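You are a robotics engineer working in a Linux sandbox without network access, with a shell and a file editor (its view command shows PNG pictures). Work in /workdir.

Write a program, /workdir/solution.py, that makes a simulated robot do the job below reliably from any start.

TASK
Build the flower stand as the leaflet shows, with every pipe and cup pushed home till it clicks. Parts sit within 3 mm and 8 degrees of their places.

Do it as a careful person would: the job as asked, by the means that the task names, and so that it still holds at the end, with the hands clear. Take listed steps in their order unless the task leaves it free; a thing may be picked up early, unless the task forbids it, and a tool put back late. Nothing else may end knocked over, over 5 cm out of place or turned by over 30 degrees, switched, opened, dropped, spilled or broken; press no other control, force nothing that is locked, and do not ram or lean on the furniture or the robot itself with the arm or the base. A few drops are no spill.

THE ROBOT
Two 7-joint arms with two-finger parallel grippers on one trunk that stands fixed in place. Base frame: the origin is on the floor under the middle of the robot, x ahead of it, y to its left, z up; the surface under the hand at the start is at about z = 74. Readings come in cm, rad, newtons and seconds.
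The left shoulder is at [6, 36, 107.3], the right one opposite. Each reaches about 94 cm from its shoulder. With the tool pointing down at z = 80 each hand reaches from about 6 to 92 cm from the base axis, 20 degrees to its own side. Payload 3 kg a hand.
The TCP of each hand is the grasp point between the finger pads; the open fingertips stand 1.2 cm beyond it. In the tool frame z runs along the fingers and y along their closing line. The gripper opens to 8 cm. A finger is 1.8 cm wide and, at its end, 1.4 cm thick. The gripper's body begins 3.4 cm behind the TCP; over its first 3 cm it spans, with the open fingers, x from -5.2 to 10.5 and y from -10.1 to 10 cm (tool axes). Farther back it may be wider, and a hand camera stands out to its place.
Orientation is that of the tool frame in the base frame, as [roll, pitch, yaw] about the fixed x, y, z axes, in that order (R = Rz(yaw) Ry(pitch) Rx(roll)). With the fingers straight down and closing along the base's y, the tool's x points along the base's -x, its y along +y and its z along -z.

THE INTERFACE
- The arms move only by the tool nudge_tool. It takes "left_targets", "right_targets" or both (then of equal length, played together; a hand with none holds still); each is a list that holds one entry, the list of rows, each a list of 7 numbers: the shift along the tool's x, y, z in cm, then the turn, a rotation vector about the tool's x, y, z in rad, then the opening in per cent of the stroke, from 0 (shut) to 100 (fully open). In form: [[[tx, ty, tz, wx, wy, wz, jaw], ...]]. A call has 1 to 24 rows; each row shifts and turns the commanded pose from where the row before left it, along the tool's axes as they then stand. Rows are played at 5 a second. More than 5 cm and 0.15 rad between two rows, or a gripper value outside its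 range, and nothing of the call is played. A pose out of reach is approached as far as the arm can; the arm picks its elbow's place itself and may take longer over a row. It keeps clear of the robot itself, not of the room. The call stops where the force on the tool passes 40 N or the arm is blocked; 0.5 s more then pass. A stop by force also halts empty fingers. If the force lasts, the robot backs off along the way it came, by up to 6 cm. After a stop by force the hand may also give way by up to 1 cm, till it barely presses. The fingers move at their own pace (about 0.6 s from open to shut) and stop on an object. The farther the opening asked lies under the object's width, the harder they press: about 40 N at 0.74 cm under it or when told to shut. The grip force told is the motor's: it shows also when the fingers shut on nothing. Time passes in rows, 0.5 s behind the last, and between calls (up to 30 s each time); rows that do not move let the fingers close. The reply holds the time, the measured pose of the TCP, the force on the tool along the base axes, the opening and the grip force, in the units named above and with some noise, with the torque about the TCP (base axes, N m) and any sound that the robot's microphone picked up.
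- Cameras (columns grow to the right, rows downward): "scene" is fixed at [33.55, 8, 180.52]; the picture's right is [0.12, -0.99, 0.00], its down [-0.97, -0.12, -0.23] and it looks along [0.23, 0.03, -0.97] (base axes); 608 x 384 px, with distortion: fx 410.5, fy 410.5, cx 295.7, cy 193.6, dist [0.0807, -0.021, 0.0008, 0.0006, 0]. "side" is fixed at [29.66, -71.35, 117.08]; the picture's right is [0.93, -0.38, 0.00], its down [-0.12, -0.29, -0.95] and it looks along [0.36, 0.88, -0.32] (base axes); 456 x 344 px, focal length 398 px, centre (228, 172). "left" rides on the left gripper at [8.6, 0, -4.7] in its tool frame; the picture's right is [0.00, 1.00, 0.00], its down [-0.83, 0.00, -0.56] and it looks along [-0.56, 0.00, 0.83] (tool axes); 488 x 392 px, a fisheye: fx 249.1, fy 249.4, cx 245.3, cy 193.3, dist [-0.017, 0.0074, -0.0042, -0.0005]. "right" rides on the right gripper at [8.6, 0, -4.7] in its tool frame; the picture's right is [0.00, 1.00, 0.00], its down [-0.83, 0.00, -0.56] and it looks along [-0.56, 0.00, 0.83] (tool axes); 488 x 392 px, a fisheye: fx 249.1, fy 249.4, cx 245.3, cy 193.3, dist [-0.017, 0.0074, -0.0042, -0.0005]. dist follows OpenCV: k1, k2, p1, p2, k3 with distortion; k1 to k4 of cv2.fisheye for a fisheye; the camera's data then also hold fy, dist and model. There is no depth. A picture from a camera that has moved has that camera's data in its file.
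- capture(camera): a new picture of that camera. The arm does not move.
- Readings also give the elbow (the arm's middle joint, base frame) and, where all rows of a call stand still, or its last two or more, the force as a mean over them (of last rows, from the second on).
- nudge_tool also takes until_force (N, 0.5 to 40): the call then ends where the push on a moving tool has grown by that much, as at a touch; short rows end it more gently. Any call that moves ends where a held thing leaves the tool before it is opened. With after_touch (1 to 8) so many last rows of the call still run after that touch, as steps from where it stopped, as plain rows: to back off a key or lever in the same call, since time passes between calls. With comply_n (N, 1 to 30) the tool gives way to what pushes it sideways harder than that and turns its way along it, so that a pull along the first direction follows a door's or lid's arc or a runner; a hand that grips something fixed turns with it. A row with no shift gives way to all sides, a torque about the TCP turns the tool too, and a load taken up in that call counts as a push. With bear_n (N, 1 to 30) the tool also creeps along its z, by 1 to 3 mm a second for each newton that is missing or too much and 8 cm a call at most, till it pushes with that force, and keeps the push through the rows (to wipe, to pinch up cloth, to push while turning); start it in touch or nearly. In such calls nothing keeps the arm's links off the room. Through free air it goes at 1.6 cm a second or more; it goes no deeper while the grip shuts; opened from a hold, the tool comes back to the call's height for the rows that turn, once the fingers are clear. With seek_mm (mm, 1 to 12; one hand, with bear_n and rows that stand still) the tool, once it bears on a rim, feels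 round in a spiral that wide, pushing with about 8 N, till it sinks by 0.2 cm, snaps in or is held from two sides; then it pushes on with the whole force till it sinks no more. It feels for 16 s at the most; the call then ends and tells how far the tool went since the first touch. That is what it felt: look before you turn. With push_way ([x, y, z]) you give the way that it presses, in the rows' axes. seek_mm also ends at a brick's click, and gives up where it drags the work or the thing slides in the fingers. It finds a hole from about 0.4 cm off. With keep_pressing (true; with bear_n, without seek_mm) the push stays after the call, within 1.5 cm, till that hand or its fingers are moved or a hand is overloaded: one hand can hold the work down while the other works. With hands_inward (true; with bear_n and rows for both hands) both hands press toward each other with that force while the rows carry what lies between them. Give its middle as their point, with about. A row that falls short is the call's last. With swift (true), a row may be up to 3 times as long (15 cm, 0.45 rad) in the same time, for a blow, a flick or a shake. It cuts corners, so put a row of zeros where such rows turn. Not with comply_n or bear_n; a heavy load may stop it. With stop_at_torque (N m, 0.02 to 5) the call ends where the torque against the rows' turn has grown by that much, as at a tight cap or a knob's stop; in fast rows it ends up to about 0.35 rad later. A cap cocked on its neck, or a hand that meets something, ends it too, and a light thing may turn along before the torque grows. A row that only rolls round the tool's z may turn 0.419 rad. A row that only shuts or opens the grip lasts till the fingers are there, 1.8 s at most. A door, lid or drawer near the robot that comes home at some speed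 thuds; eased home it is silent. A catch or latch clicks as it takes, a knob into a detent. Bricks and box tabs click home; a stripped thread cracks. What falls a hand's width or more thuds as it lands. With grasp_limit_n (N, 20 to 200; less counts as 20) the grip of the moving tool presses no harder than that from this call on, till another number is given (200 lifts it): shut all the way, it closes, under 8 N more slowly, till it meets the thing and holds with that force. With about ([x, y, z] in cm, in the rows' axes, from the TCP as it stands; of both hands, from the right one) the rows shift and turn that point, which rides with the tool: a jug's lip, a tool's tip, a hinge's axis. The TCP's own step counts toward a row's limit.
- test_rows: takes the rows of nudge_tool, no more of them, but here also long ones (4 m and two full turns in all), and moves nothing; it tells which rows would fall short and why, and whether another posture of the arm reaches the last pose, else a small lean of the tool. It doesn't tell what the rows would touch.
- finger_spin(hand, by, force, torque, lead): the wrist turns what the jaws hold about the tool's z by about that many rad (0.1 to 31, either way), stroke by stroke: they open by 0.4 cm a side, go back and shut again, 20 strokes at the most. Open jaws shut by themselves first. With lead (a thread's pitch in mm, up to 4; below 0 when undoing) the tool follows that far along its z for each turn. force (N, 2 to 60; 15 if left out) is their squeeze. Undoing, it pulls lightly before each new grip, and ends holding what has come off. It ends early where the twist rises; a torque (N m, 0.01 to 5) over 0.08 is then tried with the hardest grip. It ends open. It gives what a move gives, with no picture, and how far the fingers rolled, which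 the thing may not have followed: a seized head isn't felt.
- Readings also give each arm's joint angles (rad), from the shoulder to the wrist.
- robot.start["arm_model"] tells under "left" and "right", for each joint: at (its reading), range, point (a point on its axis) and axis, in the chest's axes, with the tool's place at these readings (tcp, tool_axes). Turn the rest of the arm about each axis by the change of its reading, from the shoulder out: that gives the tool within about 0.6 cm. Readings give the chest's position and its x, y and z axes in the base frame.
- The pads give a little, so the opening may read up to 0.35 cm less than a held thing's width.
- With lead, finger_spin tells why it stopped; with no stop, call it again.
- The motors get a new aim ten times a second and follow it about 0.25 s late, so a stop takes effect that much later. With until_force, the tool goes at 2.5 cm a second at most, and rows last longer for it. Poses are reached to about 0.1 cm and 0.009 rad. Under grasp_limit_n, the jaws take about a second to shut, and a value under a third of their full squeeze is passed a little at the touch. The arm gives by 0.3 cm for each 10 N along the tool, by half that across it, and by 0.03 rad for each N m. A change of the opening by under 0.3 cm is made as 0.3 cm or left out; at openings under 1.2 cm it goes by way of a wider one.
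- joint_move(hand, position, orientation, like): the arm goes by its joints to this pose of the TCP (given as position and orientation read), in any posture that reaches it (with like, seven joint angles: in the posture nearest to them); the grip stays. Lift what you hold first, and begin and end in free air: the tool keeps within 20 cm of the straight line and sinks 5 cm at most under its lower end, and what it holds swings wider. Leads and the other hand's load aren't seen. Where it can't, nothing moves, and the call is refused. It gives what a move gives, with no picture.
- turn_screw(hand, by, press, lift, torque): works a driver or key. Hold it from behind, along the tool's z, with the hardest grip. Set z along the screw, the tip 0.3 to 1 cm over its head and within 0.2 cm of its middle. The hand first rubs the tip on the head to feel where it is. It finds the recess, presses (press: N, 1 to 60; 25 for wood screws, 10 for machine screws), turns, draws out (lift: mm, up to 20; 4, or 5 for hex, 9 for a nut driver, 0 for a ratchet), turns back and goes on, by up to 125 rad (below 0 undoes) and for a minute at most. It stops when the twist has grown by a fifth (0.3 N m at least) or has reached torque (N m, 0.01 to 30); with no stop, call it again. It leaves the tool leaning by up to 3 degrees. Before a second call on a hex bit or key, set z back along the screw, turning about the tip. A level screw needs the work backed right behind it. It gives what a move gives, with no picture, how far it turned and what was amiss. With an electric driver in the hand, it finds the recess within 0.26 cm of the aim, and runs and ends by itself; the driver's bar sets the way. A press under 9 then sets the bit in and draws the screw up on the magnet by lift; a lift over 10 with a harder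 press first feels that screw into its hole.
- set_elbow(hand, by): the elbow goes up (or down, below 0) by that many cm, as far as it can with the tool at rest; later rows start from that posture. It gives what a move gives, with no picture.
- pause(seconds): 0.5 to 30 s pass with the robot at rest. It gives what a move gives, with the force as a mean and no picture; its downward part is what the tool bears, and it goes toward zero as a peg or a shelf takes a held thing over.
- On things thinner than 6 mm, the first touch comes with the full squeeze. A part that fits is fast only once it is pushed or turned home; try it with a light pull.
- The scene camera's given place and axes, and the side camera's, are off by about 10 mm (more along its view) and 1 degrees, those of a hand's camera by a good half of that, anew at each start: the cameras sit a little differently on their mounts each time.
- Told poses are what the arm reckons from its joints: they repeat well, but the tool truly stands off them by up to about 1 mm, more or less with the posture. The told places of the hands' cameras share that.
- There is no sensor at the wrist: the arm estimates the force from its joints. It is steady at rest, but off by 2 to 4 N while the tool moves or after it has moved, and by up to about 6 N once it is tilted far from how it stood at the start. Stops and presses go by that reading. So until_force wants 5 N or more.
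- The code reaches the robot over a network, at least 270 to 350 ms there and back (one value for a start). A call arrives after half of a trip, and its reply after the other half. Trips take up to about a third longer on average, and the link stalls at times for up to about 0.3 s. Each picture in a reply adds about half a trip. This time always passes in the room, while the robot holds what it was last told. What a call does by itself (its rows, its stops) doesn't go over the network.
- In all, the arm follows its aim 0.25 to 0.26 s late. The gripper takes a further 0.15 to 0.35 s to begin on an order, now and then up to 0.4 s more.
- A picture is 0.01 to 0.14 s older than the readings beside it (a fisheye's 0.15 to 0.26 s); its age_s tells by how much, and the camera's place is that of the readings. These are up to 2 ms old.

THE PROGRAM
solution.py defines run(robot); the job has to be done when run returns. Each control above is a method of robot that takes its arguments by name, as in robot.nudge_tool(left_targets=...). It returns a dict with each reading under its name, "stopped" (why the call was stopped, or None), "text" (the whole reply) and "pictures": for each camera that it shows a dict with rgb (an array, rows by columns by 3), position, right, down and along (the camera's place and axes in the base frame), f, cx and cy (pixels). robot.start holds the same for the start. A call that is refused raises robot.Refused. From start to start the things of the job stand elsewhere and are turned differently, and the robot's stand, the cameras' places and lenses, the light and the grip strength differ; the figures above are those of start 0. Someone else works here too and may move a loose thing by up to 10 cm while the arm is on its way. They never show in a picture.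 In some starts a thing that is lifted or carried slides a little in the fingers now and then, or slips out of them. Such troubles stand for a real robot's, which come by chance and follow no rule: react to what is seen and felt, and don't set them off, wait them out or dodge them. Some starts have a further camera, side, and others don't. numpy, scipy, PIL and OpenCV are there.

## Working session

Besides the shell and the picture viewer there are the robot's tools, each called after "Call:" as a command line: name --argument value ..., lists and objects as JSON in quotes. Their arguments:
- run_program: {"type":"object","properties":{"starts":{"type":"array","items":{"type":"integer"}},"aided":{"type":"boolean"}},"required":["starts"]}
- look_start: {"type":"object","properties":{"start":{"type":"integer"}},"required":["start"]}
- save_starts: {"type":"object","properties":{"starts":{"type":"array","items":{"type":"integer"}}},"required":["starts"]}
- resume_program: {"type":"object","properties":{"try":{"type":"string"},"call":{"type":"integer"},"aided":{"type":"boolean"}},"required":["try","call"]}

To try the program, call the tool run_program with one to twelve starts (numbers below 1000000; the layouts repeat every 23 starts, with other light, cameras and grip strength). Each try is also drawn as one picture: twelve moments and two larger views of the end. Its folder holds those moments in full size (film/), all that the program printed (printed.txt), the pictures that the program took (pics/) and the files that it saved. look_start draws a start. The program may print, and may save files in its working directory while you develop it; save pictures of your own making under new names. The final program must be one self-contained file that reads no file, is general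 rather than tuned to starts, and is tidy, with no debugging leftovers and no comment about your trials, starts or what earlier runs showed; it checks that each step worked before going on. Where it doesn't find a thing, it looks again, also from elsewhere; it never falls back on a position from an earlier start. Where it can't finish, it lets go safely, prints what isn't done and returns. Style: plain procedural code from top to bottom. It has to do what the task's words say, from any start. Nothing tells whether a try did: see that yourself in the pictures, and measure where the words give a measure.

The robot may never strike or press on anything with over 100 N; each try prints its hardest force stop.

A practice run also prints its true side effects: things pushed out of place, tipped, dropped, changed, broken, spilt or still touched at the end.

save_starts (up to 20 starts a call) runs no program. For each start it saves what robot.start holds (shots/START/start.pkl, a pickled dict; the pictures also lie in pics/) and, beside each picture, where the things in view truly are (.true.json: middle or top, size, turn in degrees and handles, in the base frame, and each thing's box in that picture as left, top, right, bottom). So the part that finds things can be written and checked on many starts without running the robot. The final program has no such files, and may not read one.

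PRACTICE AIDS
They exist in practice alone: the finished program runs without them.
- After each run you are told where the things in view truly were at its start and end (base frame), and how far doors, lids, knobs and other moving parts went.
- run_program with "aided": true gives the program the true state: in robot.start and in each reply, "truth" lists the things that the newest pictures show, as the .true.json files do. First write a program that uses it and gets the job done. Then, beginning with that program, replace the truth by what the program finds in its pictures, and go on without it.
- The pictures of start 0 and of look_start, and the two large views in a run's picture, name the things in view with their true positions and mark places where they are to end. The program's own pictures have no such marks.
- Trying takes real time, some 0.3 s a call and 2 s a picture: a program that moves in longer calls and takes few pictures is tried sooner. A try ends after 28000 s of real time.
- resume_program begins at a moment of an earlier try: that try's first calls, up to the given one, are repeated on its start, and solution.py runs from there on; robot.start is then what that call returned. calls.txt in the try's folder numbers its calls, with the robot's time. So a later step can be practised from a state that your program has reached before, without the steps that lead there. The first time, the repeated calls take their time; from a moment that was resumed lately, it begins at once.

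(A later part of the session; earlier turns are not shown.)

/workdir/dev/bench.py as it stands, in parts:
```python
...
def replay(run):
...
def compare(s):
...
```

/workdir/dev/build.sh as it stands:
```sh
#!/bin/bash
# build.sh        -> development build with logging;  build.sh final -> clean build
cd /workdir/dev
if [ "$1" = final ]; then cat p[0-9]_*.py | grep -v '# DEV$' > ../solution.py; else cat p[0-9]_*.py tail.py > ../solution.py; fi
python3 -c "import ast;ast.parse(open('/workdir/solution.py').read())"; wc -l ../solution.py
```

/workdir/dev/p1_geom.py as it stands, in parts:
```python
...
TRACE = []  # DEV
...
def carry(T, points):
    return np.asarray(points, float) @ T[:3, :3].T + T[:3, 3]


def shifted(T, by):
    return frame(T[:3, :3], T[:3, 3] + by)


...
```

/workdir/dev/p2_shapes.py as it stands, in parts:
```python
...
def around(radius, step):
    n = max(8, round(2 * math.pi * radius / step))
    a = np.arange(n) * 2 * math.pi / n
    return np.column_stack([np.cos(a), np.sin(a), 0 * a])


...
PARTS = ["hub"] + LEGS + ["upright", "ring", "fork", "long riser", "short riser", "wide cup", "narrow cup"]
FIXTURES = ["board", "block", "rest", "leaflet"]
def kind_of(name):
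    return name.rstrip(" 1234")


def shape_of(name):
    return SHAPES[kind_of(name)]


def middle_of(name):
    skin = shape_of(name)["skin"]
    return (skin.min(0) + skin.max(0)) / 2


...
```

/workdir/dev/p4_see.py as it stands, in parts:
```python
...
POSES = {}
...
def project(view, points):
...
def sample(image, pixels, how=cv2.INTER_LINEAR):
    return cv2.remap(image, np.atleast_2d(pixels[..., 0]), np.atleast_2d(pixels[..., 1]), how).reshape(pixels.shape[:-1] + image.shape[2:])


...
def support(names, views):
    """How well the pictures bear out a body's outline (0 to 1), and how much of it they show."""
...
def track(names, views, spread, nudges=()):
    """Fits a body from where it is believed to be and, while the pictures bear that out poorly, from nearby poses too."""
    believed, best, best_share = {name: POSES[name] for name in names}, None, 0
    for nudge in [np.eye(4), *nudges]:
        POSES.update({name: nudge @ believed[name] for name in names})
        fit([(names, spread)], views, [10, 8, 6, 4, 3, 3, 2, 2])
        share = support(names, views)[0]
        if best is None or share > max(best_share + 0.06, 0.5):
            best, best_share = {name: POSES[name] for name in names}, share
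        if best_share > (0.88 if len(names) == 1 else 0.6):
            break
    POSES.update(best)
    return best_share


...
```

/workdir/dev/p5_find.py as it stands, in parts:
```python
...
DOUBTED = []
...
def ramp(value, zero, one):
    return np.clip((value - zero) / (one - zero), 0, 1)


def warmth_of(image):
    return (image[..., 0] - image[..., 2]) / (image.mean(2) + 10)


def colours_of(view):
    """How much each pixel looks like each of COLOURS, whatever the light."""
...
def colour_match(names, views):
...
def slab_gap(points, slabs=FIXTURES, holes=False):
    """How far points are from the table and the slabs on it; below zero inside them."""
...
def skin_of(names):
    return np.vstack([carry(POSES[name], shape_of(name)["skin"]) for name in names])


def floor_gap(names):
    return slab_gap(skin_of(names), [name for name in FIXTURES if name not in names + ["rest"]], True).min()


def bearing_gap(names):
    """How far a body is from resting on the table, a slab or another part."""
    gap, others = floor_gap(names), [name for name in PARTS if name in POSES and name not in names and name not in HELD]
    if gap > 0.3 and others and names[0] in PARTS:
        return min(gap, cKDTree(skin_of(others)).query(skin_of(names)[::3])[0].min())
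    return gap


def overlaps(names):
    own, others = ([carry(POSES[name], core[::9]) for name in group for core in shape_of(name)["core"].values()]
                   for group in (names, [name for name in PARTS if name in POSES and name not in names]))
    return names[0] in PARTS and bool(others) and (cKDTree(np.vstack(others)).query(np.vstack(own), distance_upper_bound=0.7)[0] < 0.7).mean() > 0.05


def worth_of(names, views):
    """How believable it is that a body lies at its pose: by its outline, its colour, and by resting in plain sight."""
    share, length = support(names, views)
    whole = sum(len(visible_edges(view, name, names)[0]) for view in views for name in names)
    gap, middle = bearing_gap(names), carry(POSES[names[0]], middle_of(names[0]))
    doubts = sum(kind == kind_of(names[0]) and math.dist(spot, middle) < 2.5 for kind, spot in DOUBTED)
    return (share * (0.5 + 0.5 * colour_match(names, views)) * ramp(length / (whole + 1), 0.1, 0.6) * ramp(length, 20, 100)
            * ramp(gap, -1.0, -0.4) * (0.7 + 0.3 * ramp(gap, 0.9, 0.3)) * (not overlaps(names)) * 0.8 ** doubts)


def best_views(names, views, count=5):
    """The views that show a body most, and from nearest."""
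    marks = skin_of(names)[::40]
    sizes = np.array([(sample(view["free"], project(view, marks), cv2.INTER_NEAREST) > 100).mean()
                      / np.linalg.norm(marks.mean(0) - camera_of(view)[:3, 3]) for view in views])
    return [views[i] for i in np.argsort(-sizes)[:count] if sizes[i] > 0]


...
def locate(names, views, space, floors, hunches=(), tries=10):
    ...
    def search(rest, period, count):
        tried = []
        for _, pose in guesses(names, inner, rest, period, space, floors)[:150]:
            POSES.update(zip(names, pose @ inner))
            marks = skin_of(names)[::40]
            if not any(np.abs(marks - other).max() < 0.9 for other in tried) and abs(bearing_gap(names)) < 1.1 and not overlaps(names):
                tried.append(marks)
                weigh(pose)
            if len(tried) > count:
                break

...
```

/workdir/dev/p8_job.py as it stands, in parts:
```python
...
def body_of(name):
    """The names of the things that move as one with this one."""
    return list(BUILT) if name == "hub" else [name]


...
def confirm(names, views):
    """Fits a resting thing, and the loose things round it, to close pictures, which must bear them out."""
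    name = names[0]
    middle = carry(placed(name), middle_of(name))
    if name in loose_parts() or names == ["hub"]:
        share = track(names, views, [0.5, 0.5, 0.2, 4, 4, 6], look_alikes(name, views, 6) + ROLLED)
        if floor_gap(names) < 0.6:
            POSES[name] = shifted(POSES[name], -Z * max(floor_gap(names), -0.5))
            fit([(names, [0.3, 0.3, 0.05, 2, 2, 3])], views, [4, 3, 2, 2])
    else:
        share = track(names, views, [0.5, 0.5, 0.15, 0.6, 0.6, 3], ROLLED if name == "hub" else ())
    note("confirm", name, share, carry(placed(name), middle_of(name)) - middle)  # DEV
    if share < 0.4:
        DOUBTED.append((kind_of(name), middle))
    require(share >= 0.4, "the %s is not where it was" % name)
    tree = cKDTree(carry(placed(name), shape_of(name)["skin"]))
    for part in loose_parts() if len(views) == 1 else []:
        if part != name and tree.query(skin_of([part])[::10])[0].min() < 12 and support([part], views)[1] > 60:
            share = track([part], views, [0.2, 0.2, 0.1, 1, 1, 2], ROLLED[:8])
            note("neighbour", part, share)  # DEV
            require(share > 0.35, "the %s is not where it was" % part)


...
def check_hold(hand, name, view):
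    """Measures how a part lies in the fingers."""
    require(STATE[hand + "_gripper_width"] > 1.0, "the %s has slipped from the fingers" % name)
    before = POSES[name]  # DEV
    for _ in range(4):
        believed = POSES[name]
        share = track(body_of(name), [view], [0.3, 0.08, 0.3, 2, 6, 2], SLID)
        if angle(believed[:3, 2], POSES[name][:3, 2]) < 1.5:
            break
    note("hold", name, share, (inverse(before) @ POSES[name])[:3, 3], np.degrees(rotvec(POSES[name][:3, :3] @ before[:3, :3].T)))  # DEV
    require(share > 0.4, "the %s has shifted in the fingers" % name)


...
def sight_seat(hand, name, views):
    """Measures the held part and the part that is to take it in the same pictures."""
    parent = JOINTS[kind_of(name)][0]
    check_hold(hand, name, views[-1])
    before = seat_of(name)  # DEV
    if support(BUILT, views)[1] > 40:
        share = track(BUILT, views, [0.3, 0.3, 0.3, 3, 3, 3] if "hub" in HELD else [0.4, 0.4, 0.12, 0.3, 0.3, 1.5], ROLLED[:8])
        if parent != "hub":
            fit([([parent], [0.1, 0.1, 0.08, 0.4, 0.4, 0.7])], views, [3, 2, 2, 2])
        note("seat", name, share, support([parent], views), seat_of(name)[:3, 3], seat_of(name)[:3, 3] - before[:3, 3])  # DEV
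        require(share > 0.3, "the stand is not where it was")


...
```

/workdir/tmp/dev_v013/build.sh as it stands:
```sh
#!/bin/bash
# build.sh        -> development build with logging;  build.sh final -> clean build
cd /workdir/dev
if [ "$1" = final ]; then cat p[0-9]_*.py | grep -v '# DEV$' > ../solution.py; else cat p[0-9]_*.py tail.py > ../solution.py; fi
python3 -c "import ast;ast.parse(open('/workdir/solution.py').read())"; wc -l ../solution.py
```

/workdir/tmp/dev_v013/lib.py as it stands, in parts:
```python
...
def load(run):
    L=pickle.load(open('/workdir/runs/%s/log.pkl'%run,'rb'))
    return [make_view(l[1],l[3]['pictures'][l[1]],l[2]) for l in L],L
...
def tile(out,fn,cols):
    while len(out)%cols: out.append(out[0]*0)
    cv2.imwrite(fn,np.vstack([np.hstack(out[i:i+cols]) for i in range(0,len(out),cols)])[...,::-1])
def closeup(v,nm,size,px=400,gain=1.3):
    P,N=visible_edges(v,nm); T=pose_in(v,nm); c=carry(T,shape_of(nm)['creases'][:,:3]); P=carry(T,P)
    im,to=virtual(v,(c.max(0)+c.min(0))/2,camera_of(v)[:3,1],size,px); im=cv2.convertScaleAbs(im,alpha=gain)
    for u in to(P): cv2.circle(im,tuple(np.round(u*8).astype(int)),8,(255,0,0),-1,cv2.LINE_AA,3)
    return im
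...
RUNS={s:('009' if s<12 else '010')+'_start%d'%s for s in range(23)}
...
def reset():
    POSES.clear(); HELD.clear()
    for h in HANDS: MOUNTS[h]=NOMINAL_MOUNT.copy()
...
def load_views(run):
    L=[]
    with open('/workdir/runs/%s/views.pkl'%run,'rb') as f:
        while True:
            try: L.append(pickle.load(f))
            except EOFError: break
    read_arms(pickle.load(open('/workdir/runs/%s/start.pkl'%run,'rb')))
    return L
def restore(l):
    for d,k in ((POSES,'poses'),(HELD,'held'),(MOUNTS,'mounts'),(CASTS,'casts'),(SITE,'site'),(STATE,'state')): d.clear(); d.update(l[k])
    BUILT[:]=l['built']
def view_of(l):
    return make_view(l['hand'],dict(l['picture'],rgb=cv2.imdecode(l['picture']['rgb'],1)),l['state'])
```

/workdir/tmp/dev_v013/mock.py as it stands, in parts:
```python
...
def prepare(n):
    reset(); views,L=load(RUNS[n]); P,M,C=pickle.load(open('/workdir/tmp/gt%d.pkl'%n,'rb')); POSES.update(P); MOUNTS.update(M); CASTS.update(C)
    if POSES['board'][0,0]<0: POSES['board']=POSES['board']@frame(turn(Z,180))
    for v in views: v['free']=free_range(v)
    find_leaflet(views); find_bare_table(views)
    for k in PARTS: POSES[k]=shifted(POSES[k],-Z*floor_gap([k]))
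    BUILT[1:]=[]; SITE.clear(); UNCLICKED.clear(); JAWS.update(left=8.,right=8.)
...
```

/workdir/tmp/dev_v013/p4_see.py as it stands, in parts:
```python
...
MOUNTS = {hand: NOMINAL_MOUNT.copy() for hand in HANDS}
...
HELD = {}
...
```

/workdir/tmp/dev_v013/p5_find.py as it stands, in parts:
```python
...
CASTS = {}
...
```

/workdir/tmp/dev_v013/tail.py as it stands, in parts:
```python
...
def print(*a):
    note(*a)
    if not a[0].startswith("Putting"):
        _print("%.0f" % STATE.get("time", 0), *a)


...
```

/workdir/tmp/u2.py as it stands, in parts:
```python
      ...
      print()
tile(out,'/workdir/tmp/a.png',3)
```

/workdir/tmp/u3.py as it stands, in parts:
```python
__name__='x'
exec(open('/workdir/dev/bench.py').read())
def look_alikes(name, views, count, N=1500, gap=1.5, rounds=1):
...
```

```bash
cd /workdir; export OMP_NUM_THREADS=1 OPENBLAS_NUM_THREADS=1; sed -n 14,60p runs/012_start116/notes.txt | cut -c1-170; cat > dev/reclose.py <<'E'
# replays the close looks of recorded runs with the present code and lists the shares
exec(open('/workdir/dev/lib.py').read())
import os,re
OUT=[]
def note(*a): OUT.append(a)
def require(c,t):
    if not c: OUT.append(('FAIL',t))
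ALL=[]
for run in sorted(os.listdir('/workdir/runs')):
    if not any(r in run for r in sys.argv[1:]): continue
    L=load_views(run); last=None
    for line in open('/workdir/runs/%s/notes.txt'%run):
        m=re.match(r'\s*(\d+) v(\d+) (confirm|hold|seat) ([a-z]+(?: [a-z]+| \d(?= ))?) ([\d.]+)',line)
        if not m: continue
        n,kind,name,old=int(m[2]),m[3],m[4],float(m[5]); l=L[n]
        if kind=='hold' and last and last[:2]==(n,'hold'): continue
        restore(l); OUT.clear(); v=view_of(l); two=last and last[0]==n-1 and last[2]==name and L[n-1]['hand']==l['hand']
        if kind=='confirm': confirm(body_of(name),[view_of(L[n-1]),v] if two and last[1]=='confirm' and last[3] else [v]); first=not(two and last[1]=='confirm' and last[3])
        elif kind=='hold': check_hold(l['hand'],name,v); first=0
        else: sight_seat(l['hand'],name,[v]); OUT[:]=[o for o in OUT if o[0]!='hold']; first=0
        last=(n,kind,name,first)
        for o in OUT:
            if o[0]=='FAIL': print(run,n,'FAIL',o[1],'old',old,flush=True)
            else: ALL.append((run,n,o[0],o[1],o[2],old if o[0]==kind else np.nan,o[3:]))
pickle.dump(ALL,open('/workdir/tmp/reclose_%s.pkl'%sys.argv[1],'wb'))
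E
(python3 dev/reclose.py 013 011 012_start137 > tmp/r1.txt 2>&1 &); timeout 570 python3 dev/reclose.py 012_start11 012_start12 012_start131 012_start133; cat tmp/r1.txt
```

```text
  51 v13 found short riser 0.68 [ 66.09 -38.02  75.  ] 83.1
  51 v13 Putting the upright aside.
  51 v13 pick upright right 3.38 [63.12 -8.57 76.93] 0.34 [ 66.04 -20.8   78.52] 3.0
  84 v14 confirm upright 0.78 [ 0.01  0.15 -0.21]
  88 v15 confirm upright 0.78 [ 0.   -0.01  0.04]
  88 v15 pick correction upright [ 0.05 -0.06 -0.16]
  96 v16 hold upright 0.95 [-0.03  0.01  0.01] [-0.    0.27  0.09]
 106 v16 Putting the ring aside.
 106 v16 pick ring left 3.4 [72.18 13.73 76.75] 1.58 [62.85 49.95 75.85] 0.0
 126 v17 confirm ring 0.81 [ 0.11 -0.04 -0.06]
 126 v17 neighbour leg 4 0.92
 130 v18 confirm ring 0.77 [0.02 0.02 0.01]
 130 v18 pick correction ring [ 0.01 -0.05  0.01]
 140 v19 hold ring 0.79 [ 0.1   0.06 -0.02] [ 0.11 -0.34  0.  ]
 151 v19 pick hub left 0.33 [52.7  -6.58 79.99] 0.3 [69.95  3.96 79.9 ] 0.0
 158 v20 confirm hub 0.69 [-0.    0.   -0.08]
 158 v20 neighbour upright 0.64
 158 v20 neighbour long riser 0.79
 163 v21 confirm hub 0.69 [ 0.01 -0.01  0.02]
 163 v21 pick correction hub [ 0.02 -0.06 -0.09]
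 172 v22 hold hub 0.66 [-0.03  0.01  0.01] [-0.09  0.48 -0.14]
 183 v22 pick hub right 0.96 [69.92  1.12 76.93] 12.08 [69.95  1.19 77.39] 12.0
 196 v23 confirm hub 0.78 [ 0.07  0.17 -0.03]
 200 v24 confirm hub 0.78 [ 0.01 -0.04  0.05]
 200 v24 pick correction hub [ 0.02  0.01 -0.02]
 204 v24 pick leg 1 left 0.79 [53.97 33.01 77.19] 30.37 [69.95 13.06 77.54] 30.7
 208 v25 confirm leg 1 0.86 [ 0.05  0.02 -0.07]
 208 v25 neighbour leg 2 0.85
 208 v25 neighbour leg 3 0.77
 214 v26 confirm leg 1 0.87 [-0.01  0.    0.05]
 214 v26 pick correction leg 1 [ 0.04  0.07 -0.07]
 223 v27 hold leg 1 0.93 [-0.    0.02  0.01] [ 0.03 -0.05 -0.05]
 223 v27 seat leg 1 0.73 [  0.73 148.  ] [69.97  5.69 77.04] [-0.   -0.05  0.02]
 227 v28 hold leg 1 0.98 [-0.02  0.    0.01] [ 0.04 -0.19 -0.07]
 227 v28 seat leg 1 0.66 [  0.66 250.  ] [69.95  5.66 76.98] [-0.02 -0.08 -0.06]
 229 v28 aim leg 1 [0.04 0.04 2.37] 0.23
 232 v28 probe leg 1 [-0.14 -0.07  0.28] [-1.8  0.8  3. ] [-0.6  1.   1. ]
 232 v28   TEXT nudge_tool heard: snap
 237 v28 push leg 1 19.3 1
 251 v28 pick hub right 1.23 [67.2   3.79 77.01] 12.18 [69.95  1.19 77.39] 12.02
 261 v29 confirm hub 0.7 [ 0.09  0.09 -0.05]
 266 v30 confirm hub 0.71 [-0.02  0.01  0.02]
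 266 v30 pick correction hub [ 0.02 -0.    0.03]
 273 v30 pick leg 2 left 0.71 [60.21 33.02 77.17] 29.51 [70.   13.1  77.72] 30.2
 277 v31 confirm leg 2 0.86 [ 0.02 -0.03 -0.06]
 277 v31 neighbour leg 3 0.79
 277 v31 neighbour leg 4 0.8
012_start118 47 FAIL the upright is not where it was old 0.77
012_start118 99 FAIL the upright is not where it was old 0.2
012_start124 14 FAIL the long riser is not where it was old 0.8
012_start126 63 FAIL the fork is not where it was old 0.48
012_start126 91 FAIL the stand is not where it was old 0.16
012_start126 106 FAIL the stand is not where it was old 0.1
012_start126 121 FAIL the stand is not where it was old 0.15
012_start126 136 FAIL the stand is not where it was old 0.1
012_start133 94 FAIL the upright is not where it was old 0.28
012_start137 90 FAIL the fork is not where it was old 0.21
012_start137 103 FAIL the fork is not where it was old 0.26
012_start137 116 FAIL the fork is not where it was old 0.33
012_start137 129 FAIL the fork is not where it was old 0.33
012_start137 142 FAIL the fork is not where it was old 0.21
```

```bash
cd /workdir; export OMP_NUM_THREADS=1 OPENBLAS_NUM_THREADS=1; sleep 20; tail -n 3 tmp/mock2.txt; cat tmp/r1.txt; python3 - <<'E'
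import pickle,glob,numpy as np
A=[a for f in glob.glob('/workdir/tmp/reclose_*.pkl') for a in pickle.load(open(f,'rb'))]
np.set_printoptions(precision=2,suppress=True)
for k in ('confirm','neighbour','hold','seat'):
    for n in sorted({a[3].rstrip(' 1234') for a in A}):
        v=np.array([a[4] for a in A if a[2]==k and a[3].rstrip(' 1234')==n])
        if len(v): print(k,n,len(v),np.sort(v)[:6],'med %.2f'%np.median(v))
for a in A:
    if a[4]<{'confirm':.5,'neighbour':.42,'hold':.55,'seat':.45}[a[2]]: print(a[0][4:],a[1],a[2],a[3],'%.2f old %.2f'%a[4:6],a[6][-1] if a[6] else '')
E
```

```text
20 cpu 59 robot 635 calls 213 site [2. 1.] 90 | wi:1.4 > up:2.4 > hu.0.3 > hu:1.0 le.0.9 up:1.0 ri.1.3 fo:0.3 fo:0.5 lo.1.6 sh.2.2 wi:0.4 na:1.2
21 cpu 68 robot 681 calls 233 site [-4.  5.] 60 | wi:1.1 > na:3.0 > lo.3.9 > hu.0.5 > hu:1.0 le.0.7 up:3.6 ri.1.4 fo.4.7 > fo.1.8 fo.0.5 lo.1.6 sh:1.8 wi.0.4 na:0.6
22 cpu 111 robot 675 calls 228 site [-4.  5.] 60 | wi:0.9 > ri:3.3 > hu.0.3 > hu:1.0 le.1.0 [Pushing the upright into the open.] shove [ 0. -1.  0.] 3.5 4.9 up:6.1 > up.1.0 ri:1.5 fo:3.2 fo.0.5 lo:1.0 sh:2.6 wi:0.4 na:0.5
012_start137 90 FAIL the fork is not where it was old 0.21
012_start137 103 FAIL the fork is not where it was old 0.26
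012_start137 116 FAIL the fork is not where it was old 0.33
012_start137 129 FAIL the fork is not where it was old 0.33
012_start137 142 FAIL the fork is not where it was old 0.21
013_start136 51 FAIL the hub is not where it was old 0.32
013_start136 64 FAIL the hub is not where it was old 0.43
013_start136 89 FAIL the hub is not where it was old 0.42
confirm fork 61 [0.13 0.14 0.17 0.2  0.22 0.37] med 0.61
confirm hub 148 [0.13 0.15 0.22 0.5  0.51 0.52] med 0.64
confirm leg 118 [0.74 0.74 0.75 0.76 0.76 0.76] med 0.81
confirm long riser 45 [0.54 0.56 0.64 0.67 0.7  0.7 ] med 0.77
confirm narrow cup 32 [0.63 0.7  0.7  0.71 0.71 0.72] med 0.78
confirm ring 53 [0.59 0.67 0.69 0.71 0.71 0.73] med 0.80
confirm short riser 38 [0.5  0.55 0.6  0.62 0.63 0.68] med 0.77
confirm upright 57 [0.11 0.16 0.53 0.58 0.59 0.59] med 0.71
confirm wide cup 30 [0.54 0.55 0.56 0.57 0.57 0.61] med 0.65
neighbour fork 30 [0.35 0.36 0.37 0.39 0.41 0.42] med 0.59
neighbour leg 90 [0.48 0.62 0.63 0.63 0.63 0.64] med 0.74
neighbour long riser 22 [0.33 0.42 0.45 0.51 0.54 0.54] med 0.61
neighbour narrow cup 24 [0.5  0.51 0.59 0.59 0.61 0.61] med 0.69
neighbour ring 9 [0.54 0.75 0.76 0.76 0.78 0.83] med 0.78
neighbour short riser 16 [0.42 0.54 0.57 0.61 0.64 0.64] med 0.67
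neighbour upright 6 [0.26 0.56 0.59 0.7  0.7  0.77] med 0.64
neighbour wide cup 32 [0.42 0.48 0.49 0.49 0.53 0.54] med 0.63
hold fork 29 [0.44 0.46 0.47 0.51 0.52 0.53] med 0.56
hold hub 14 [0.52 0.55 0.6  0.6  0.61 0.63] med 0.65
hold leg 131 [0.76 0.76 0.78 0.78 0.8  0.8 ] med 0.96
hold long riser 40 [0.63 0.65 0.65 0.66 0.66 0.67] med 0.74
hold narrow cup 24 [0.75 0.76 0.78 0.79 0.8  0.8 ] med 0.83
hold ring 44 [0.67 0.72 0.72 0.72 0.73 0.73] med 0.81
hold short riser 26 [0.59 0.59 0.67 0.67 0.67 0.69] med 0.78
hold upright 44 [0.58 0.63 0.72 0.76 0.77 0.77] med 0.85
hold wide cup 23 [0.43 0.47 0.47 0.48 0.48 0.49] med 0.54
seat fork 24 [0.5  0.51 0.51 0.57 0.59 0.59] med 0.65
seat leg 130 [0.35 0.42 0.43 0.45 0.45 0.46] med 0.62
seat long riser 34 [0.06 0.06 0.12 0.13 0.49 0.55] med 0.61
seat narrow cup 16 [0.51 0.52 0.53 0.54 0.55 0.55] med 0.58
seat ring 34 [0.46 0.49 0.49 0.49 0.51 0.51] med 0.58
seat short riser 17 [0.55 0.57 0.57 0.58 0.59 0.6 ] med 0.62
seat upright 31 [0.49 0.49 0.5  0.5  0.5  0.52] med 0.65
seat wide cup 16 [0.49 0.5  0.54 0.55 0.56 0.57] med 0.58
start116 57 hold fork 0.54 old 0.58 [ 2.97 -0.64  1.9 ]
start116 75 hold wide cup 0.53 old 0.59 [ 0.6   0.11 -0.  ]
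start118 40 seat leg 3 0.35 old 0.63 [0.04 0.05 0.14]
start118 47 neighbour upright 0.26 old nan 
start118 49 hold fork 0.51 old 0.62 [0.48 2.27 0.89]
start118 99 confirm upright 0.11 old 0.20 [-0.06  0.27  0.19]
start120 101 hold fork 0.53 old 0.61 [-0.06  0.09 -0.01]
start124 14 neighbour long riser 0.33 old nan 
start126 14 neighbour fork 0.41 old nan 
start126 17 neighbour fork 0.35 old nan 
start126 25 hold hub 0.52 old 0.68 [-0.08  0.1   0.01]
start126 32 neighbour fork 0.39 old nan 
start126 38 neighbour fork 0.36 old nan 
start126 44 neighbour fork 0.42 old nan 
start126 61 hold fork 0.44 old 0.54 [-2.65 -1.37 -2.41]
start126 62 hold fork 0.47 old 0.57 [ 0.05 -0.69 -1.36]
start126 63 confirm fork 0.37 old 0.48 [-0.09  0.01  0.09]
start126 64 confirm fork 0.44 old 0.55 [0.03 0.02 0.01]
start126 91 seat long riser 0.12 old 0.16 [0.35 0.04 0.06]
start126 106 seat long riser 0.06 old 0.10 [0.01 0.71 0.17]
start126 121 seat long riser 0.13 old 0.15 [ 0.04 -0.18 -0.01]
start126 136 seat long riser 0.06 old 0.10 [0.08 0.77 0.16]
start131 54 hold fork 0.54 old 0.61 [ 0.34  0.32 -0.31]
start131 55 hold fork 0.52 old 0.65 [-0.22 -0.13 -0.53]
start131 84 hold wide cup 0.47 old 0.56 [-0.48  0.12 -0.01]
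start131 85 hold wide cup 0.50 old 0.54 [-0.52  0.03 -0.01]
start133 28 seat leg 1 0.43 old 0.60 [-0.   -0.03  0.03]
start133 45 seat leg 4 0.42 old 0.61 [0.15 0.55 0.11]
start133 94 confirm upright 0.16 old 0.28 [ 0.01 -0.47  0.34]
start0 16 hold wide cup 0.49 old 0.53 [ 0.08 -0.15  0.  ]
start2 22 hold fork 0.46 old 0.58 [0.5  0.99 0.22]
start7 89 hold fork 0.54 old 0.67 [-1.2   2.13 -1.12]
start7 90 confirm fork 0.47 old 0.54 [0.11 0.08 0.12]
start137 16 hold wide cup 0.54 old 0.60 [ 0.08 -0.34 -0.  ]
start137 29 neighbour fork 0.37 old nan 
start137 47 neighbour short riser 0.42 old nan 
start137 90 confirm fork 0.13 old 0.21 [ 0.07 -0.2   0.15]
start137 103 confirm fork 0.17 old 0.26 [ 0.08  0.08 -0.07]
start137 116 confirm fork 0.20 old 0.33 [ 0.07  0.04 -0.05]
start137 129 confirm fork 0.22 old 0.33 [ 0.13  0.03 -0.09]
start137 142 confirm fork 0.14 old 0.21 [0.06 0.   0.13]
start119 16 hold wide cup 0.51 old 0.55 [-0.18 -0.75 -0.  ]
start119 127 hold wide cup 0.48 old 0.53 [0.03 0.04 0.  ]
start119 128 hold wide cup 0.43 old 0.50 [ 0.11  0.15 -0.  ]
start127 19 hold wide cup 0.49 old 0.57 [-0.73 -0.21 -0.  ]
start127 103 hold wide cup 0.48 old 0.56 [-0.96 -0.44 -0.01]
start127 104 hold wide cup 0.47 old 0.53 [-0.39  0.2  -0.  ]
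start135 16 hold wide cup 0.52 old 0.61 [ 0.06 -0.16 -0.  ]
start135 71 hold fork 0.54 old 0.62 [-0.47 -0.5  -0.48]
start135 72 hold fork 0.54 old 0.67 [-0.44 -0.23 -0.21]
start136 51 confirm hub 0.13 old 0.32 [-0.26  0.17  0.37]
start136 64 confirm hub 0.22 old 0.43 [ 0.02 -0.25 -0.18]
start136 89 confirm hub 0.15 old 0.42 [-0.11  0.01 -0.44]
```

```bash
cd /workdir; export OMP_NUM_THREADS=1 OPENBLAS_NUM_THREADS=1; sed -i 's/share > max(best_share + 0.06, 0.5)/share > max(best_share + 0.06, 0.42)/; s/best_share > (0.88 if len(names) == 1 else 0.6)/best_share > (0.8 if len(names) == 1 else 0.5)/' dev/p4_see.py
sed -i 's/if share < 0.4:/if share < 0.32:/; s/require(share >= 0.4, "the %s is not/require(share >= 0.32, "the %s is not/; s/require(share > 0.35, "the %s is not/require(share > 0.25, "the %s is not/; s/require(share > 0.4, "the %s has shifted/require(share > 0.3, "the %s has shifted/; s/require(share > 0.3, "the stand is not/require(share > 0.22, "the stand is not/' dev/p8_job.py; grep -n "share [<>]" dev/p8_job.py
cat > tmp/u.py <<'E'
__name__='x'
exec(open('/workdir/dev/bench.py').read())
out=[]
for run,n in (('012_start124','long riser'),('012_start137','long riser')):
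    views=replay(run); keep=POSES[n]; seen=[]
    for k,w,P in sorted([t for t in TRACE if t[0]==n],key=lambda t:-t[1]):
        m=carry(P,middle_of(n))
        if all(math.dist(m,o)>2.5 for o in seen) and len(seen)<2:
            seen.append(m); POSES[n]=P; cl=best_views([n],views); print(run,'%.2f'%w,m,support([n],cl),colour_match([n],cl))
            out+=[closeup(v,n,15,300,1.) for v in cl]
tile(out,'/workdir/tmp/a.png',5)
E
python3 tmp/u.py
```

```text
124:    if share < 0.32:
126:    require(share >= 0.32, "the %s is not where it was" % name)
132:            require(share > 0.25, "the %s is not where it was" % part)
202:    require(share > 0.3, "the %s has shifted in the fingers" % name)
253:        require(share > 0.22, "the stand is not where it was")
012_start124 0.37 [ 61.42 -35.71  75.12] (0.379642940773747, 478) 0.7244061
012_start124 0.37 [74.76 22.28 77.44] (0.3538926262442999, 560) 0.8839041
012_start137 0.54 [ 59.   -48.06  75.04] (0.48619597947094606, 552) 0.9850924
012_start137 0.37 [79.86  8.17 77.48] (0.37732337781260233, 554) 0.8917604
```

View /workdir/tmp/a.png

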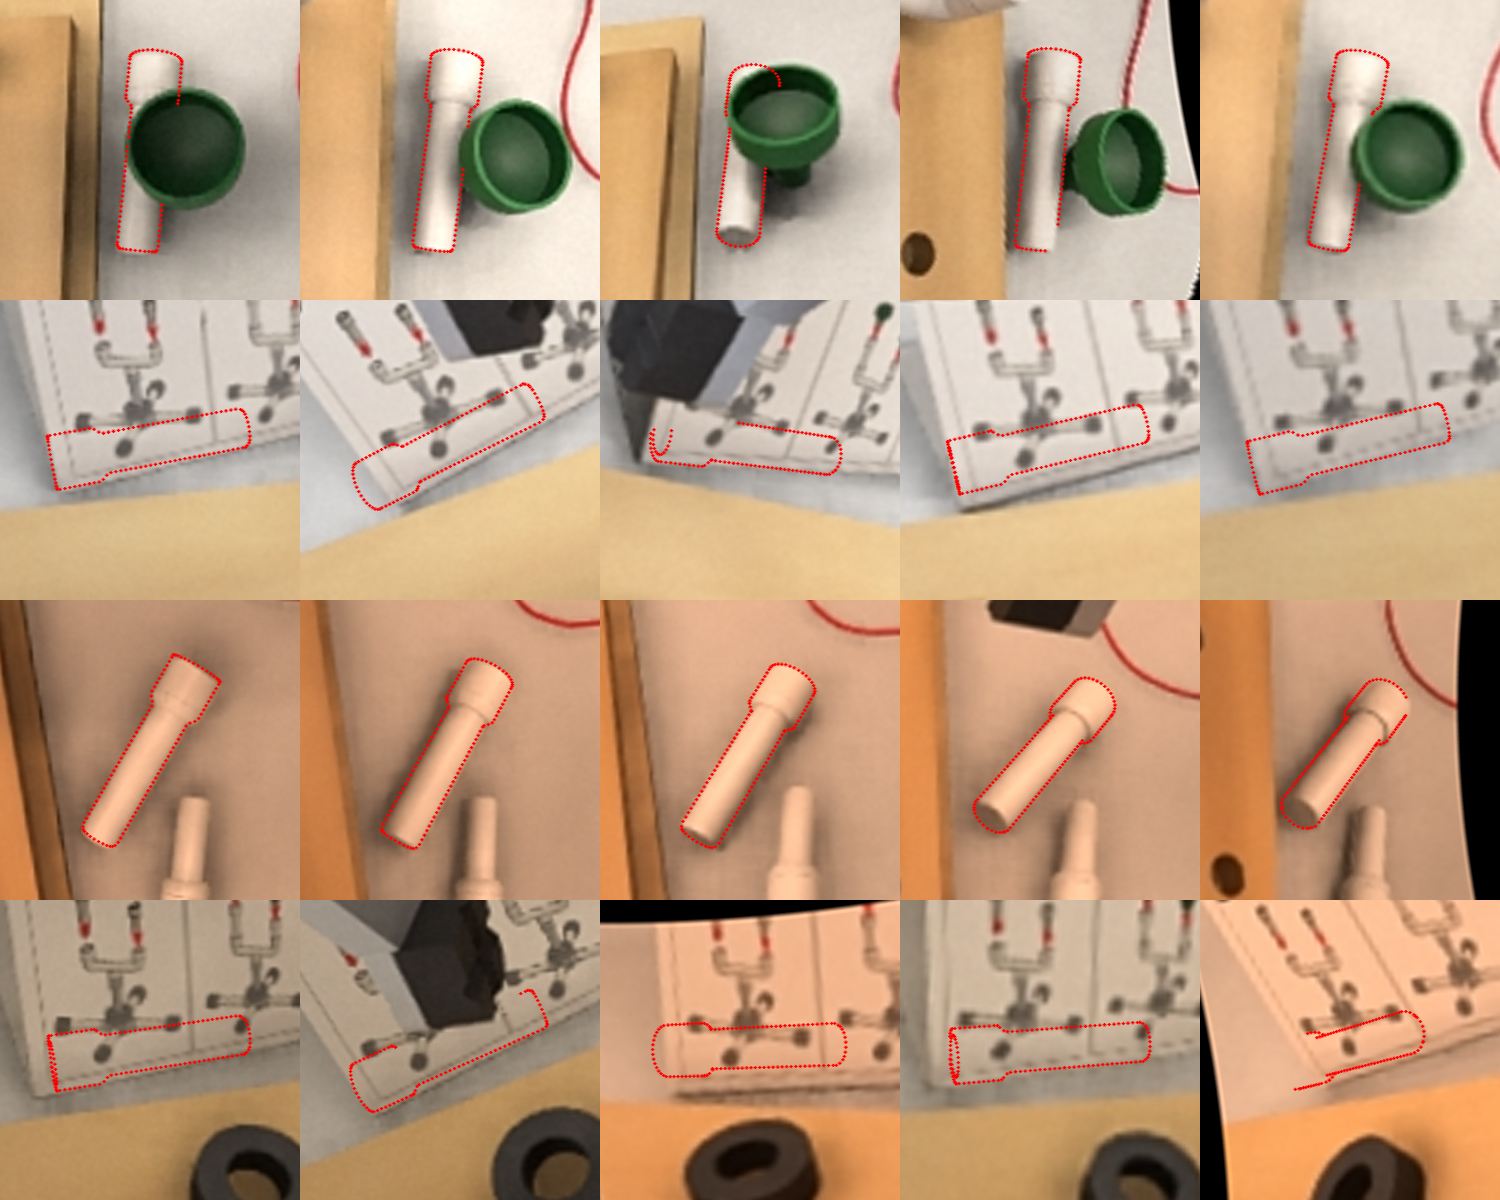

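```bash
cd /workdir; export OMP_NUM_THREADS=1 OPENBLAS_NUM_THREADS=1; python3 - <<'E'
p='/workdir/dev/p5_find.py'; s=open(p).read()
s=s.replace('''[name for name in FIXTURES if name not in names + ["rest"]], True).min()''','''[name for name in ("board", "block") if name not in names], True).min()''')
old=s[s.index('    gap, middle = bearing_gap(names), carry'):s.index('def best_views')]
s=s.replace(old,'''    gap, middle = bearing_gap(names), carry(POSES[names[0]], middle_of(names[0]))
    lies = ramp(min(gap, slab_gap(skin_of(names), ["leaflet"]).min()), -1.0, -0.4) * (0.6 + 0.4 * ramp(gap, 1.1, 0.3)) * (not overlaps(names))
    doubts = sum(kind == kind_of(names[0]) and math.dist(spot, middle) < 2.5 for kind, spot in DOUBTED)
    return share * (0.5 + 0.5 * colour_match(names, views)) * ramp(length / (whole + 1), 0.1, 0.6) * ramp(length, 20, 100) * lies * 0.8 ** doubts


''')
open(p,'w').write(s)
E
(python3 dev/bench.py 011 013 012_start137 > tmp/b1.txt &) ; python3 dev/bench.py 012_start11 012_start12 012_start131 012_start133; cat tmp/b1.txt; dev/build.sh
```

```text
012_start116 1 47s false 0.30 wide cup | 
012_start118 3 54s false 0.31 short riser | upright:0.1cm/1deg(0.38) short riser:0.1cm/2deg(0.44)
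012_start120 5 29s false 0.26 block | 
012_start124 9 52s false 0.35 upright | long riser:0.2cm/0deg(0.38)
012_start126 11 73s false 0.35 long riser | fork:0.2cm/1deg(0.50)
012_start131 16 60s false 0.31 short riser | fork:0.2cm/0deg(0.46)
012_start133 18 52s false 0.31 long riser | upright:0.0cm/0deg(0.41)
011_start0 0 39s false 0.34 wide cup | fork:0.1cm/0deg(0.47)
011_start2 2 37s false 0.29 short riser | wide cup:0.2cm/4deg(0.65)
011_start7 7 44s false 0.28 fork | 
012_start137 22 53s false 0.49 upright | 
013_start119 4 47s false 0.26 fork | upright:0.1cm/1deg(0.48) short riser:0.2cm/1deg(0.48)
013_start127 12 54s false 0.28 upright | long riser:0.1cm/0deg(0.50)
013_start135 20 49s false 0.32 short riser | 
1890 ../solution.py
```

```bash
cd /workdir; export OMP_NUM_THREADS=1 OPENBLAS_NUM_THREADS=1; cat > tmp/c.py <<'E'
exec(open('/workdir/dev/lib.py').read())
import os
def stats(n,views):
    out=[]
    for v in views:
        core=list(shape_of(n)['core'].values())[0]; px=project(v,carry(POSES[n],core[::len(core)//40+1])); ok=sample(v['free'],px,cv2.INTER_NEAREST)>100
        if ok.sum()>10:
            image=v['image']; shade=image.mean(2); wood = ramp(warmth_of(image) - CASTS[v["hand"]], 0.15, 0.35)
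            light = cv2.medianBlur(np.uint8(shade / (1.25 - 0.25 * wood))[::4, ::4].copy(), 25); rel=np.float32(shade / (cv2.resize(light, shade.shape[::-1]) + 1.0))
            out.append([np.median(sample(rel,px)[ok]),np.median(sample(np.float32(shade),px)[ok]),sample(colours_of(v)[1],px)[ok].mean(),sample(colours_of(v)[2],px)[ok].mean()])
    return np.mean(out,0)
for s in range(23):
    reset(); views,L=load(RUNS[s]); P,M,C=pickle.load(open('/workdir/tmp/gt%d.pkl'%s,'rb')); POSES.update(P); MOUNTS.update(M); CASTS.update(C)
    print(s,*[stats(n,best_views([n],views)) for n in ('upright','long riser')])
for run in sorted(os.listdir('/workdir/runs')):
    if run>='011' and os.path.exists('/workdir/runs/%s/views.pkl'%run):
        L=load_views(run); restore(L[14]); views=[view_of(l) for l in L[2:14]]
        print(run,*[stats(n,best_views([n],views)) for n in ('upright','long riser') if n in POSES])
E
python3 tmp/c.py
```

```text
0 [  0.85 102.97   0.33   0.98] [  1.47 174.88   1.     0.01]
1 [  0.88 119.46   0.4    0.87] [  1.63 197.53   0.99   0.03]
2 [  0.81 111.66   0.25   0.99] [  1.46 184.32   1.     0.01]
3 [  0.98 120.14   0.59   0.69] [  1.36 197.24   0.89   0.2 ]
4 [ 0.8  92.09  0.33  0.92] [  1.44 154.9    0.98   0.04]
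5 [  0.92 124.36   0.46   0.92] [  1.5  176.84   1.     0.  ]
6 [  1.   142.97   0.64   0.64] [  1.45 221.41   1.     0.01]
7 [  0.87 111.63   0.36   0.97] [  1.45 182.34   0.97   0.07]
8 [  0.84 110.29   0.31   0.96] [  1.42 171.44   0.97   0.1 ]
9 [  0.93 135.27   0.5    0.83] [  1.1  183.17   0.73   0.25]
10 [  0.83 138.78   0.27   1.  ] [  1.4  209.16   0.98   0.08]
11 [  0.88 122.48   0.37   0.93] [  1.42 209.21   0.96   0.1 ]
12 [  0.79 110.14   0.22   1.  ] [  1.44 184.26   0.99   0.03]
13 [  0.85 112.29   0.31   0.98] [  1.38 193.82   1.     0.03]
14 [  0.84 146.49   0.3    0.98] [  1.53 186.     0.97   0.08]
15 [  0.9  120.69   0.43   0.93] [  1.47 215.13   0.98   0.07]
16 [  0.94 110.78   0.5    0.89] [  1.79 171.88   1.     0.  ]
17 [ 0.84 85.6   0.34  0.89] [  1.2  116.38   0.79   0.3 ]
18 [  1.16 139.67   0.87   0.42] [  1.51 201.65   0.97   0.07]
19 [  0.95 118.41   0.53   0.84] [  1.32 187.6    0.9    0.2 ]
20 [  0.83 107.34   0.29   0.98] [  1.44 163.67   0.99   0.05]
21 [  0.9  127.95   0.42   0.94] [  1.34 223.44   0.99   0.06]
22 [ 0.91 96.39  0.44  0.94] [  1.49 168.94   0.96   0.1 ]
011_start0 [  0.85 104.24   0.34   0.97] [  1.43 172.84   1.     0.02]
011_start2 [  0.81 114.37   0.29   0.96] [  1.54 213.89   1.     0.  ]
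011_start7 [  0.87 112.19   0.37   0.94] [  1.53 212.94   1.     0.02]
012_start116 [  1.   127.59   0.62   0.7 ] [  1.6  198.43   1.     0.02]
012_start118 [ 0.64 99.19  0.15  0.92] [  1.5  239.11   1.     0.  ]
012_start120 [  0.92 122.56   0.46   0.9 ] [  1.41 186.22   1.     0.03]
012_start124 [  0.94 144.42   0.52   0.83] [  1.18 199.81   0.88   0.38]
012_start126 [  0.89 133.63   0.41   0.91] [  1.44 219.15   0.99   0.05]
012_start131 [  0.91 110.33   0.44   0.92] [  1.75 194.45   1.     0.01]
012_start133 [  1.11 130.85   0.77   0.51] [  1.46 196.99   0.97   0.1 ]
012_start137 [  0.88 100.4    0.41   0.95] [  1.58 195.86   0.98   0.03]
013_start119 [  0.89 134.65   0.44   0.88] [  1.51 237.41   1.     0.01]
013_start127 [  0.83 121.56   0.28   0.99] [  1.43 199.46   0.99   0.06]
013_start135 [  0.81 116.98   0.27   0.99] [  1.36 190.28   0.98   0.1 ]
013_start136 [  0.92 134.01   0.47   0.91] [  1.28 231.76   0.97   0.14]
```

```bash
cd /workdir; export OMP_NUM_THREADS=1 OPENBLAS_NUM_THREADS=1; cat > tmp/u.py <<'E'
__name__='x'
exec(open('/workdir/dev/bench.py').read())
out=[]
for run,n in [a.split(':') for a in sys.argv[1:]]:
    views=replay(run); keep=POSES[n]; seen=[]; print(compare(int(run.split('start')[1])))
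    for k,w,P in sorted([t for t in TRACE if t[0]==n],key=lambda t:-t[1]):
        m=carry(P,middle_of(n))
        if all(math.dist(m,o)>2.5 for o in seen) and len(seen)<2:
            seen.append(m); POSES[n]=P; cl=best_views([n],views); print(run,'%.2f'%w,m,support([n],cl),colour_match([n],cl))
            out+=[closeup(v,n,15,260,1.) for v in cl]
tile(out,'/workdir/tmp/a.png',5)
E
python3 tmp/u.py 012_start137:upright 012_start124:upright "012_start126:long riser"; cat tmp/b1.txt | tail -1
```

```text
false 0.49 upright | 
012_start137 0.58 [ 46.04 -36.57  76.01] (0.5683184036447995, 648) 0.95816773
012_start137 0.49 [74.6  54.81 77.58] (0.3082372637111633, 215) 0.98223746
false 0.35 upright | long riser:0.2cm/0deg(0.38)
012_start124 0.58 [ 41.04 -36.17  75.55] (0.5792450220756189, 486) 0.7973219
012_start124 0.35 [ 61.13 -34.44  75.1 ] (0.3514207265807706, 428) 0.90316343
false 0.32 narrow cup | fork:0.2cm/1deg(0.50)
012_start126 0.51 [74.57  2.88 76.14] (0.4184813151074262, 558) 0.9949428
012_start126 0.31 [93.73 22.69 76.35] (0.22396794304229953, 564) 0.8172406
013_start136 21 47s false 0.29 upright | 
```

View /workdir/tmp/a.png

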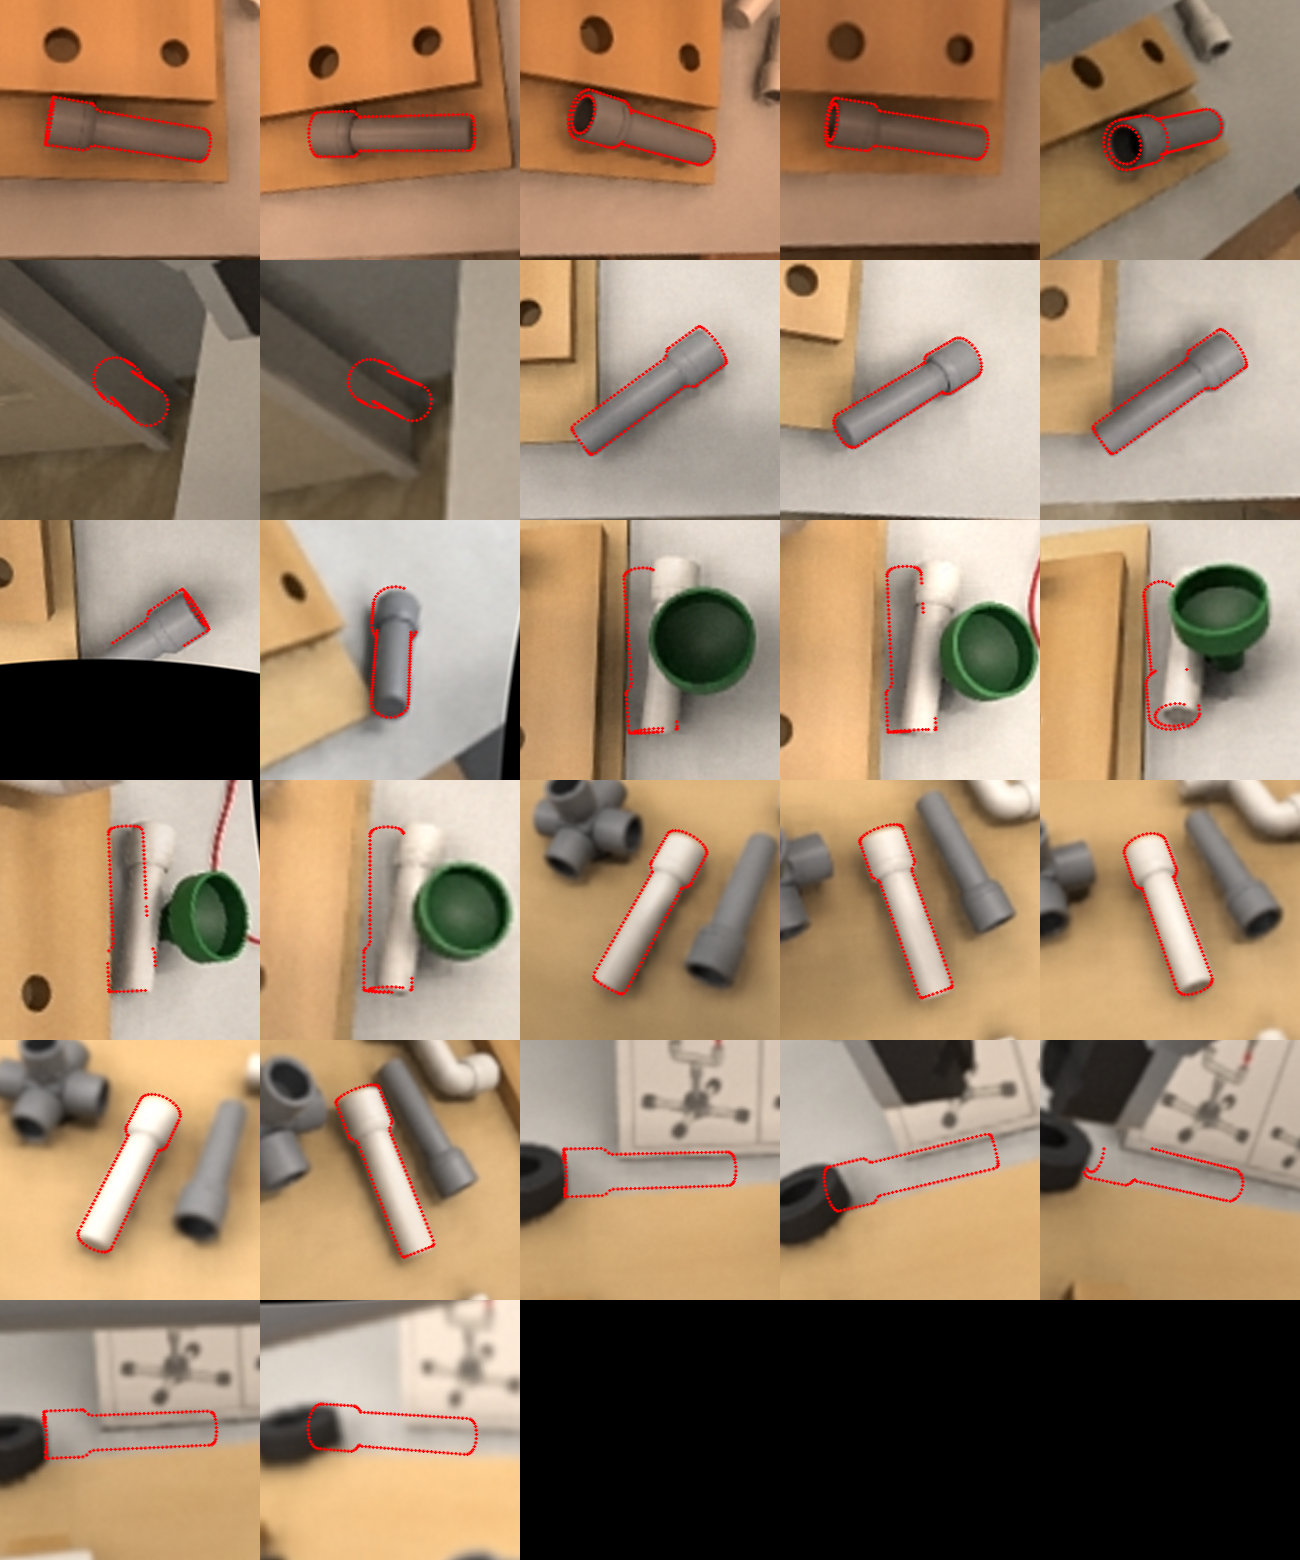

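```bash
cd /workdir; export OMP_NUM_THREADS=1 OPENBLAS_NUM_THREADS=1; python3 - <<'E'
p='/workdir/dev/p5_find.py'; s=open(p).read()
old=s[s.index('def floor_gap'):s.index('def overlaps')]
s=s.replace(old,'''def floor_gaps(names):
    return slab_gap(skin_of(names), [name for name in ("board", "block") if name not in names], True)


def bearing_gap(names):
    """How far a body is from resting in balance on the table, a slab or other parts; below zero if it is sunk into a floor."""
    skin, gaps = skin_of(names), floor_gaps(names)
    others = [name for name in PARTS if name in POSES and name not in names and name not in HELD]
    if gaps.min() < -0.4 or names[0] in FIXTURES:
        return gaps.min()
    if others:
        gaps = np.minimum(gaps, cKDTree(skin_of(others)[::2]).query(skin, distance_upper_bound=2)[0])
    sides = (skin - skin.mean(0)) @ around(1, 1).T > -1.5
    return np.where(sides, gaps[:, None], np.inf).min(0).max()


''')
s=s.replace('ramp(gap, 1.1, 0.3))','ramp(gap, 1.3, 0.5))').replace('ramp(length, 20, 100) * lies','ramp(length, 20, 320) ** 0.5 * lies').replace('abs(bearing_gap(names)) < 1.1 and','-1.1 < bearing_gap(names) < 1.8 and')
open(p,'w').write(s)
p='/workdir/dev/p8_job.py'; s=open(p).read()
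s=s.replace('''        if floor_gap(names) < 0.6:
            POSES[name] = shifted(POSES[name], -Z * max(floor_gap(names), -0.5))''','''        gap = floor_gaps(names).min()
        if gap < 0.6:
            POSES[name] = shifted(POSES[name], -Z * max(gap, -0.5))''')
open(p,'w').write(s)
E
sed -i 's/floor_gap(\[k\])/floor_gaps([k]).min()/' dev/mock.py; grep -n "floor_gap(" dev/*.py | head
(python3 dev/bench.py 011 013 012_start137 > tmp/b1.txt &) ; python3 dev/bench.py 012_start11 012_start12 012_start131 012_start133; sleep 20; cat tmp/b1.txt; dev/build.sh
```

```text
dev/t_gt.py:28:        if n in POSES: line+=' %s e%.1f t%d w%d g%.1f'%(n[:2],np.linalg.norm(carry(POSES[n],middle_of(n))-T[n]['centre']),angle(POSES[n][:3,2],Z),100*worth_of([n],V),floor_gap([n]))
012_start116 1 55s false 0.30 wide cup | 
012_start118 3 51s false 0.31 upright | upright:0.1cm/1deg(0.38) short riser:0.1cm/2deg(0.44)
012_start120 5 25s false 0.26 long riser | 
012_start124 9 52s false 0.34 upright | long riser:0.2cm/0deg(0.38)
012_start126 11 85s false 0.35 long riser | 
012_start131 16 65s false 0.30 short riser | fork:0.2cm/0deg(0.46)
012_start133 18 63s false 0.31 long riser | upright:0.0cm/0deg(0.40)
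011_start0 0 45s false 0.34 wide cup | fork:0.1cm/0deg(0.47)
011_start2 2 43s false 0.30 short riser | 
011_start7 7 35s false 0.27 fork | 
012_start137 22 54s false 0.33 short riser | 
013_start119 4 51s false 0.26 fork | upright:0.1cm/1deg(0.49) short riser:0.2cm/1deg(0.48)
013_start127 12 57s false 0.29 upright | 
013_start135 20 54s false 0.27 wide cup | 
013_start136 21 54s false 0.29 fork | 
1895 ../solution.py
```

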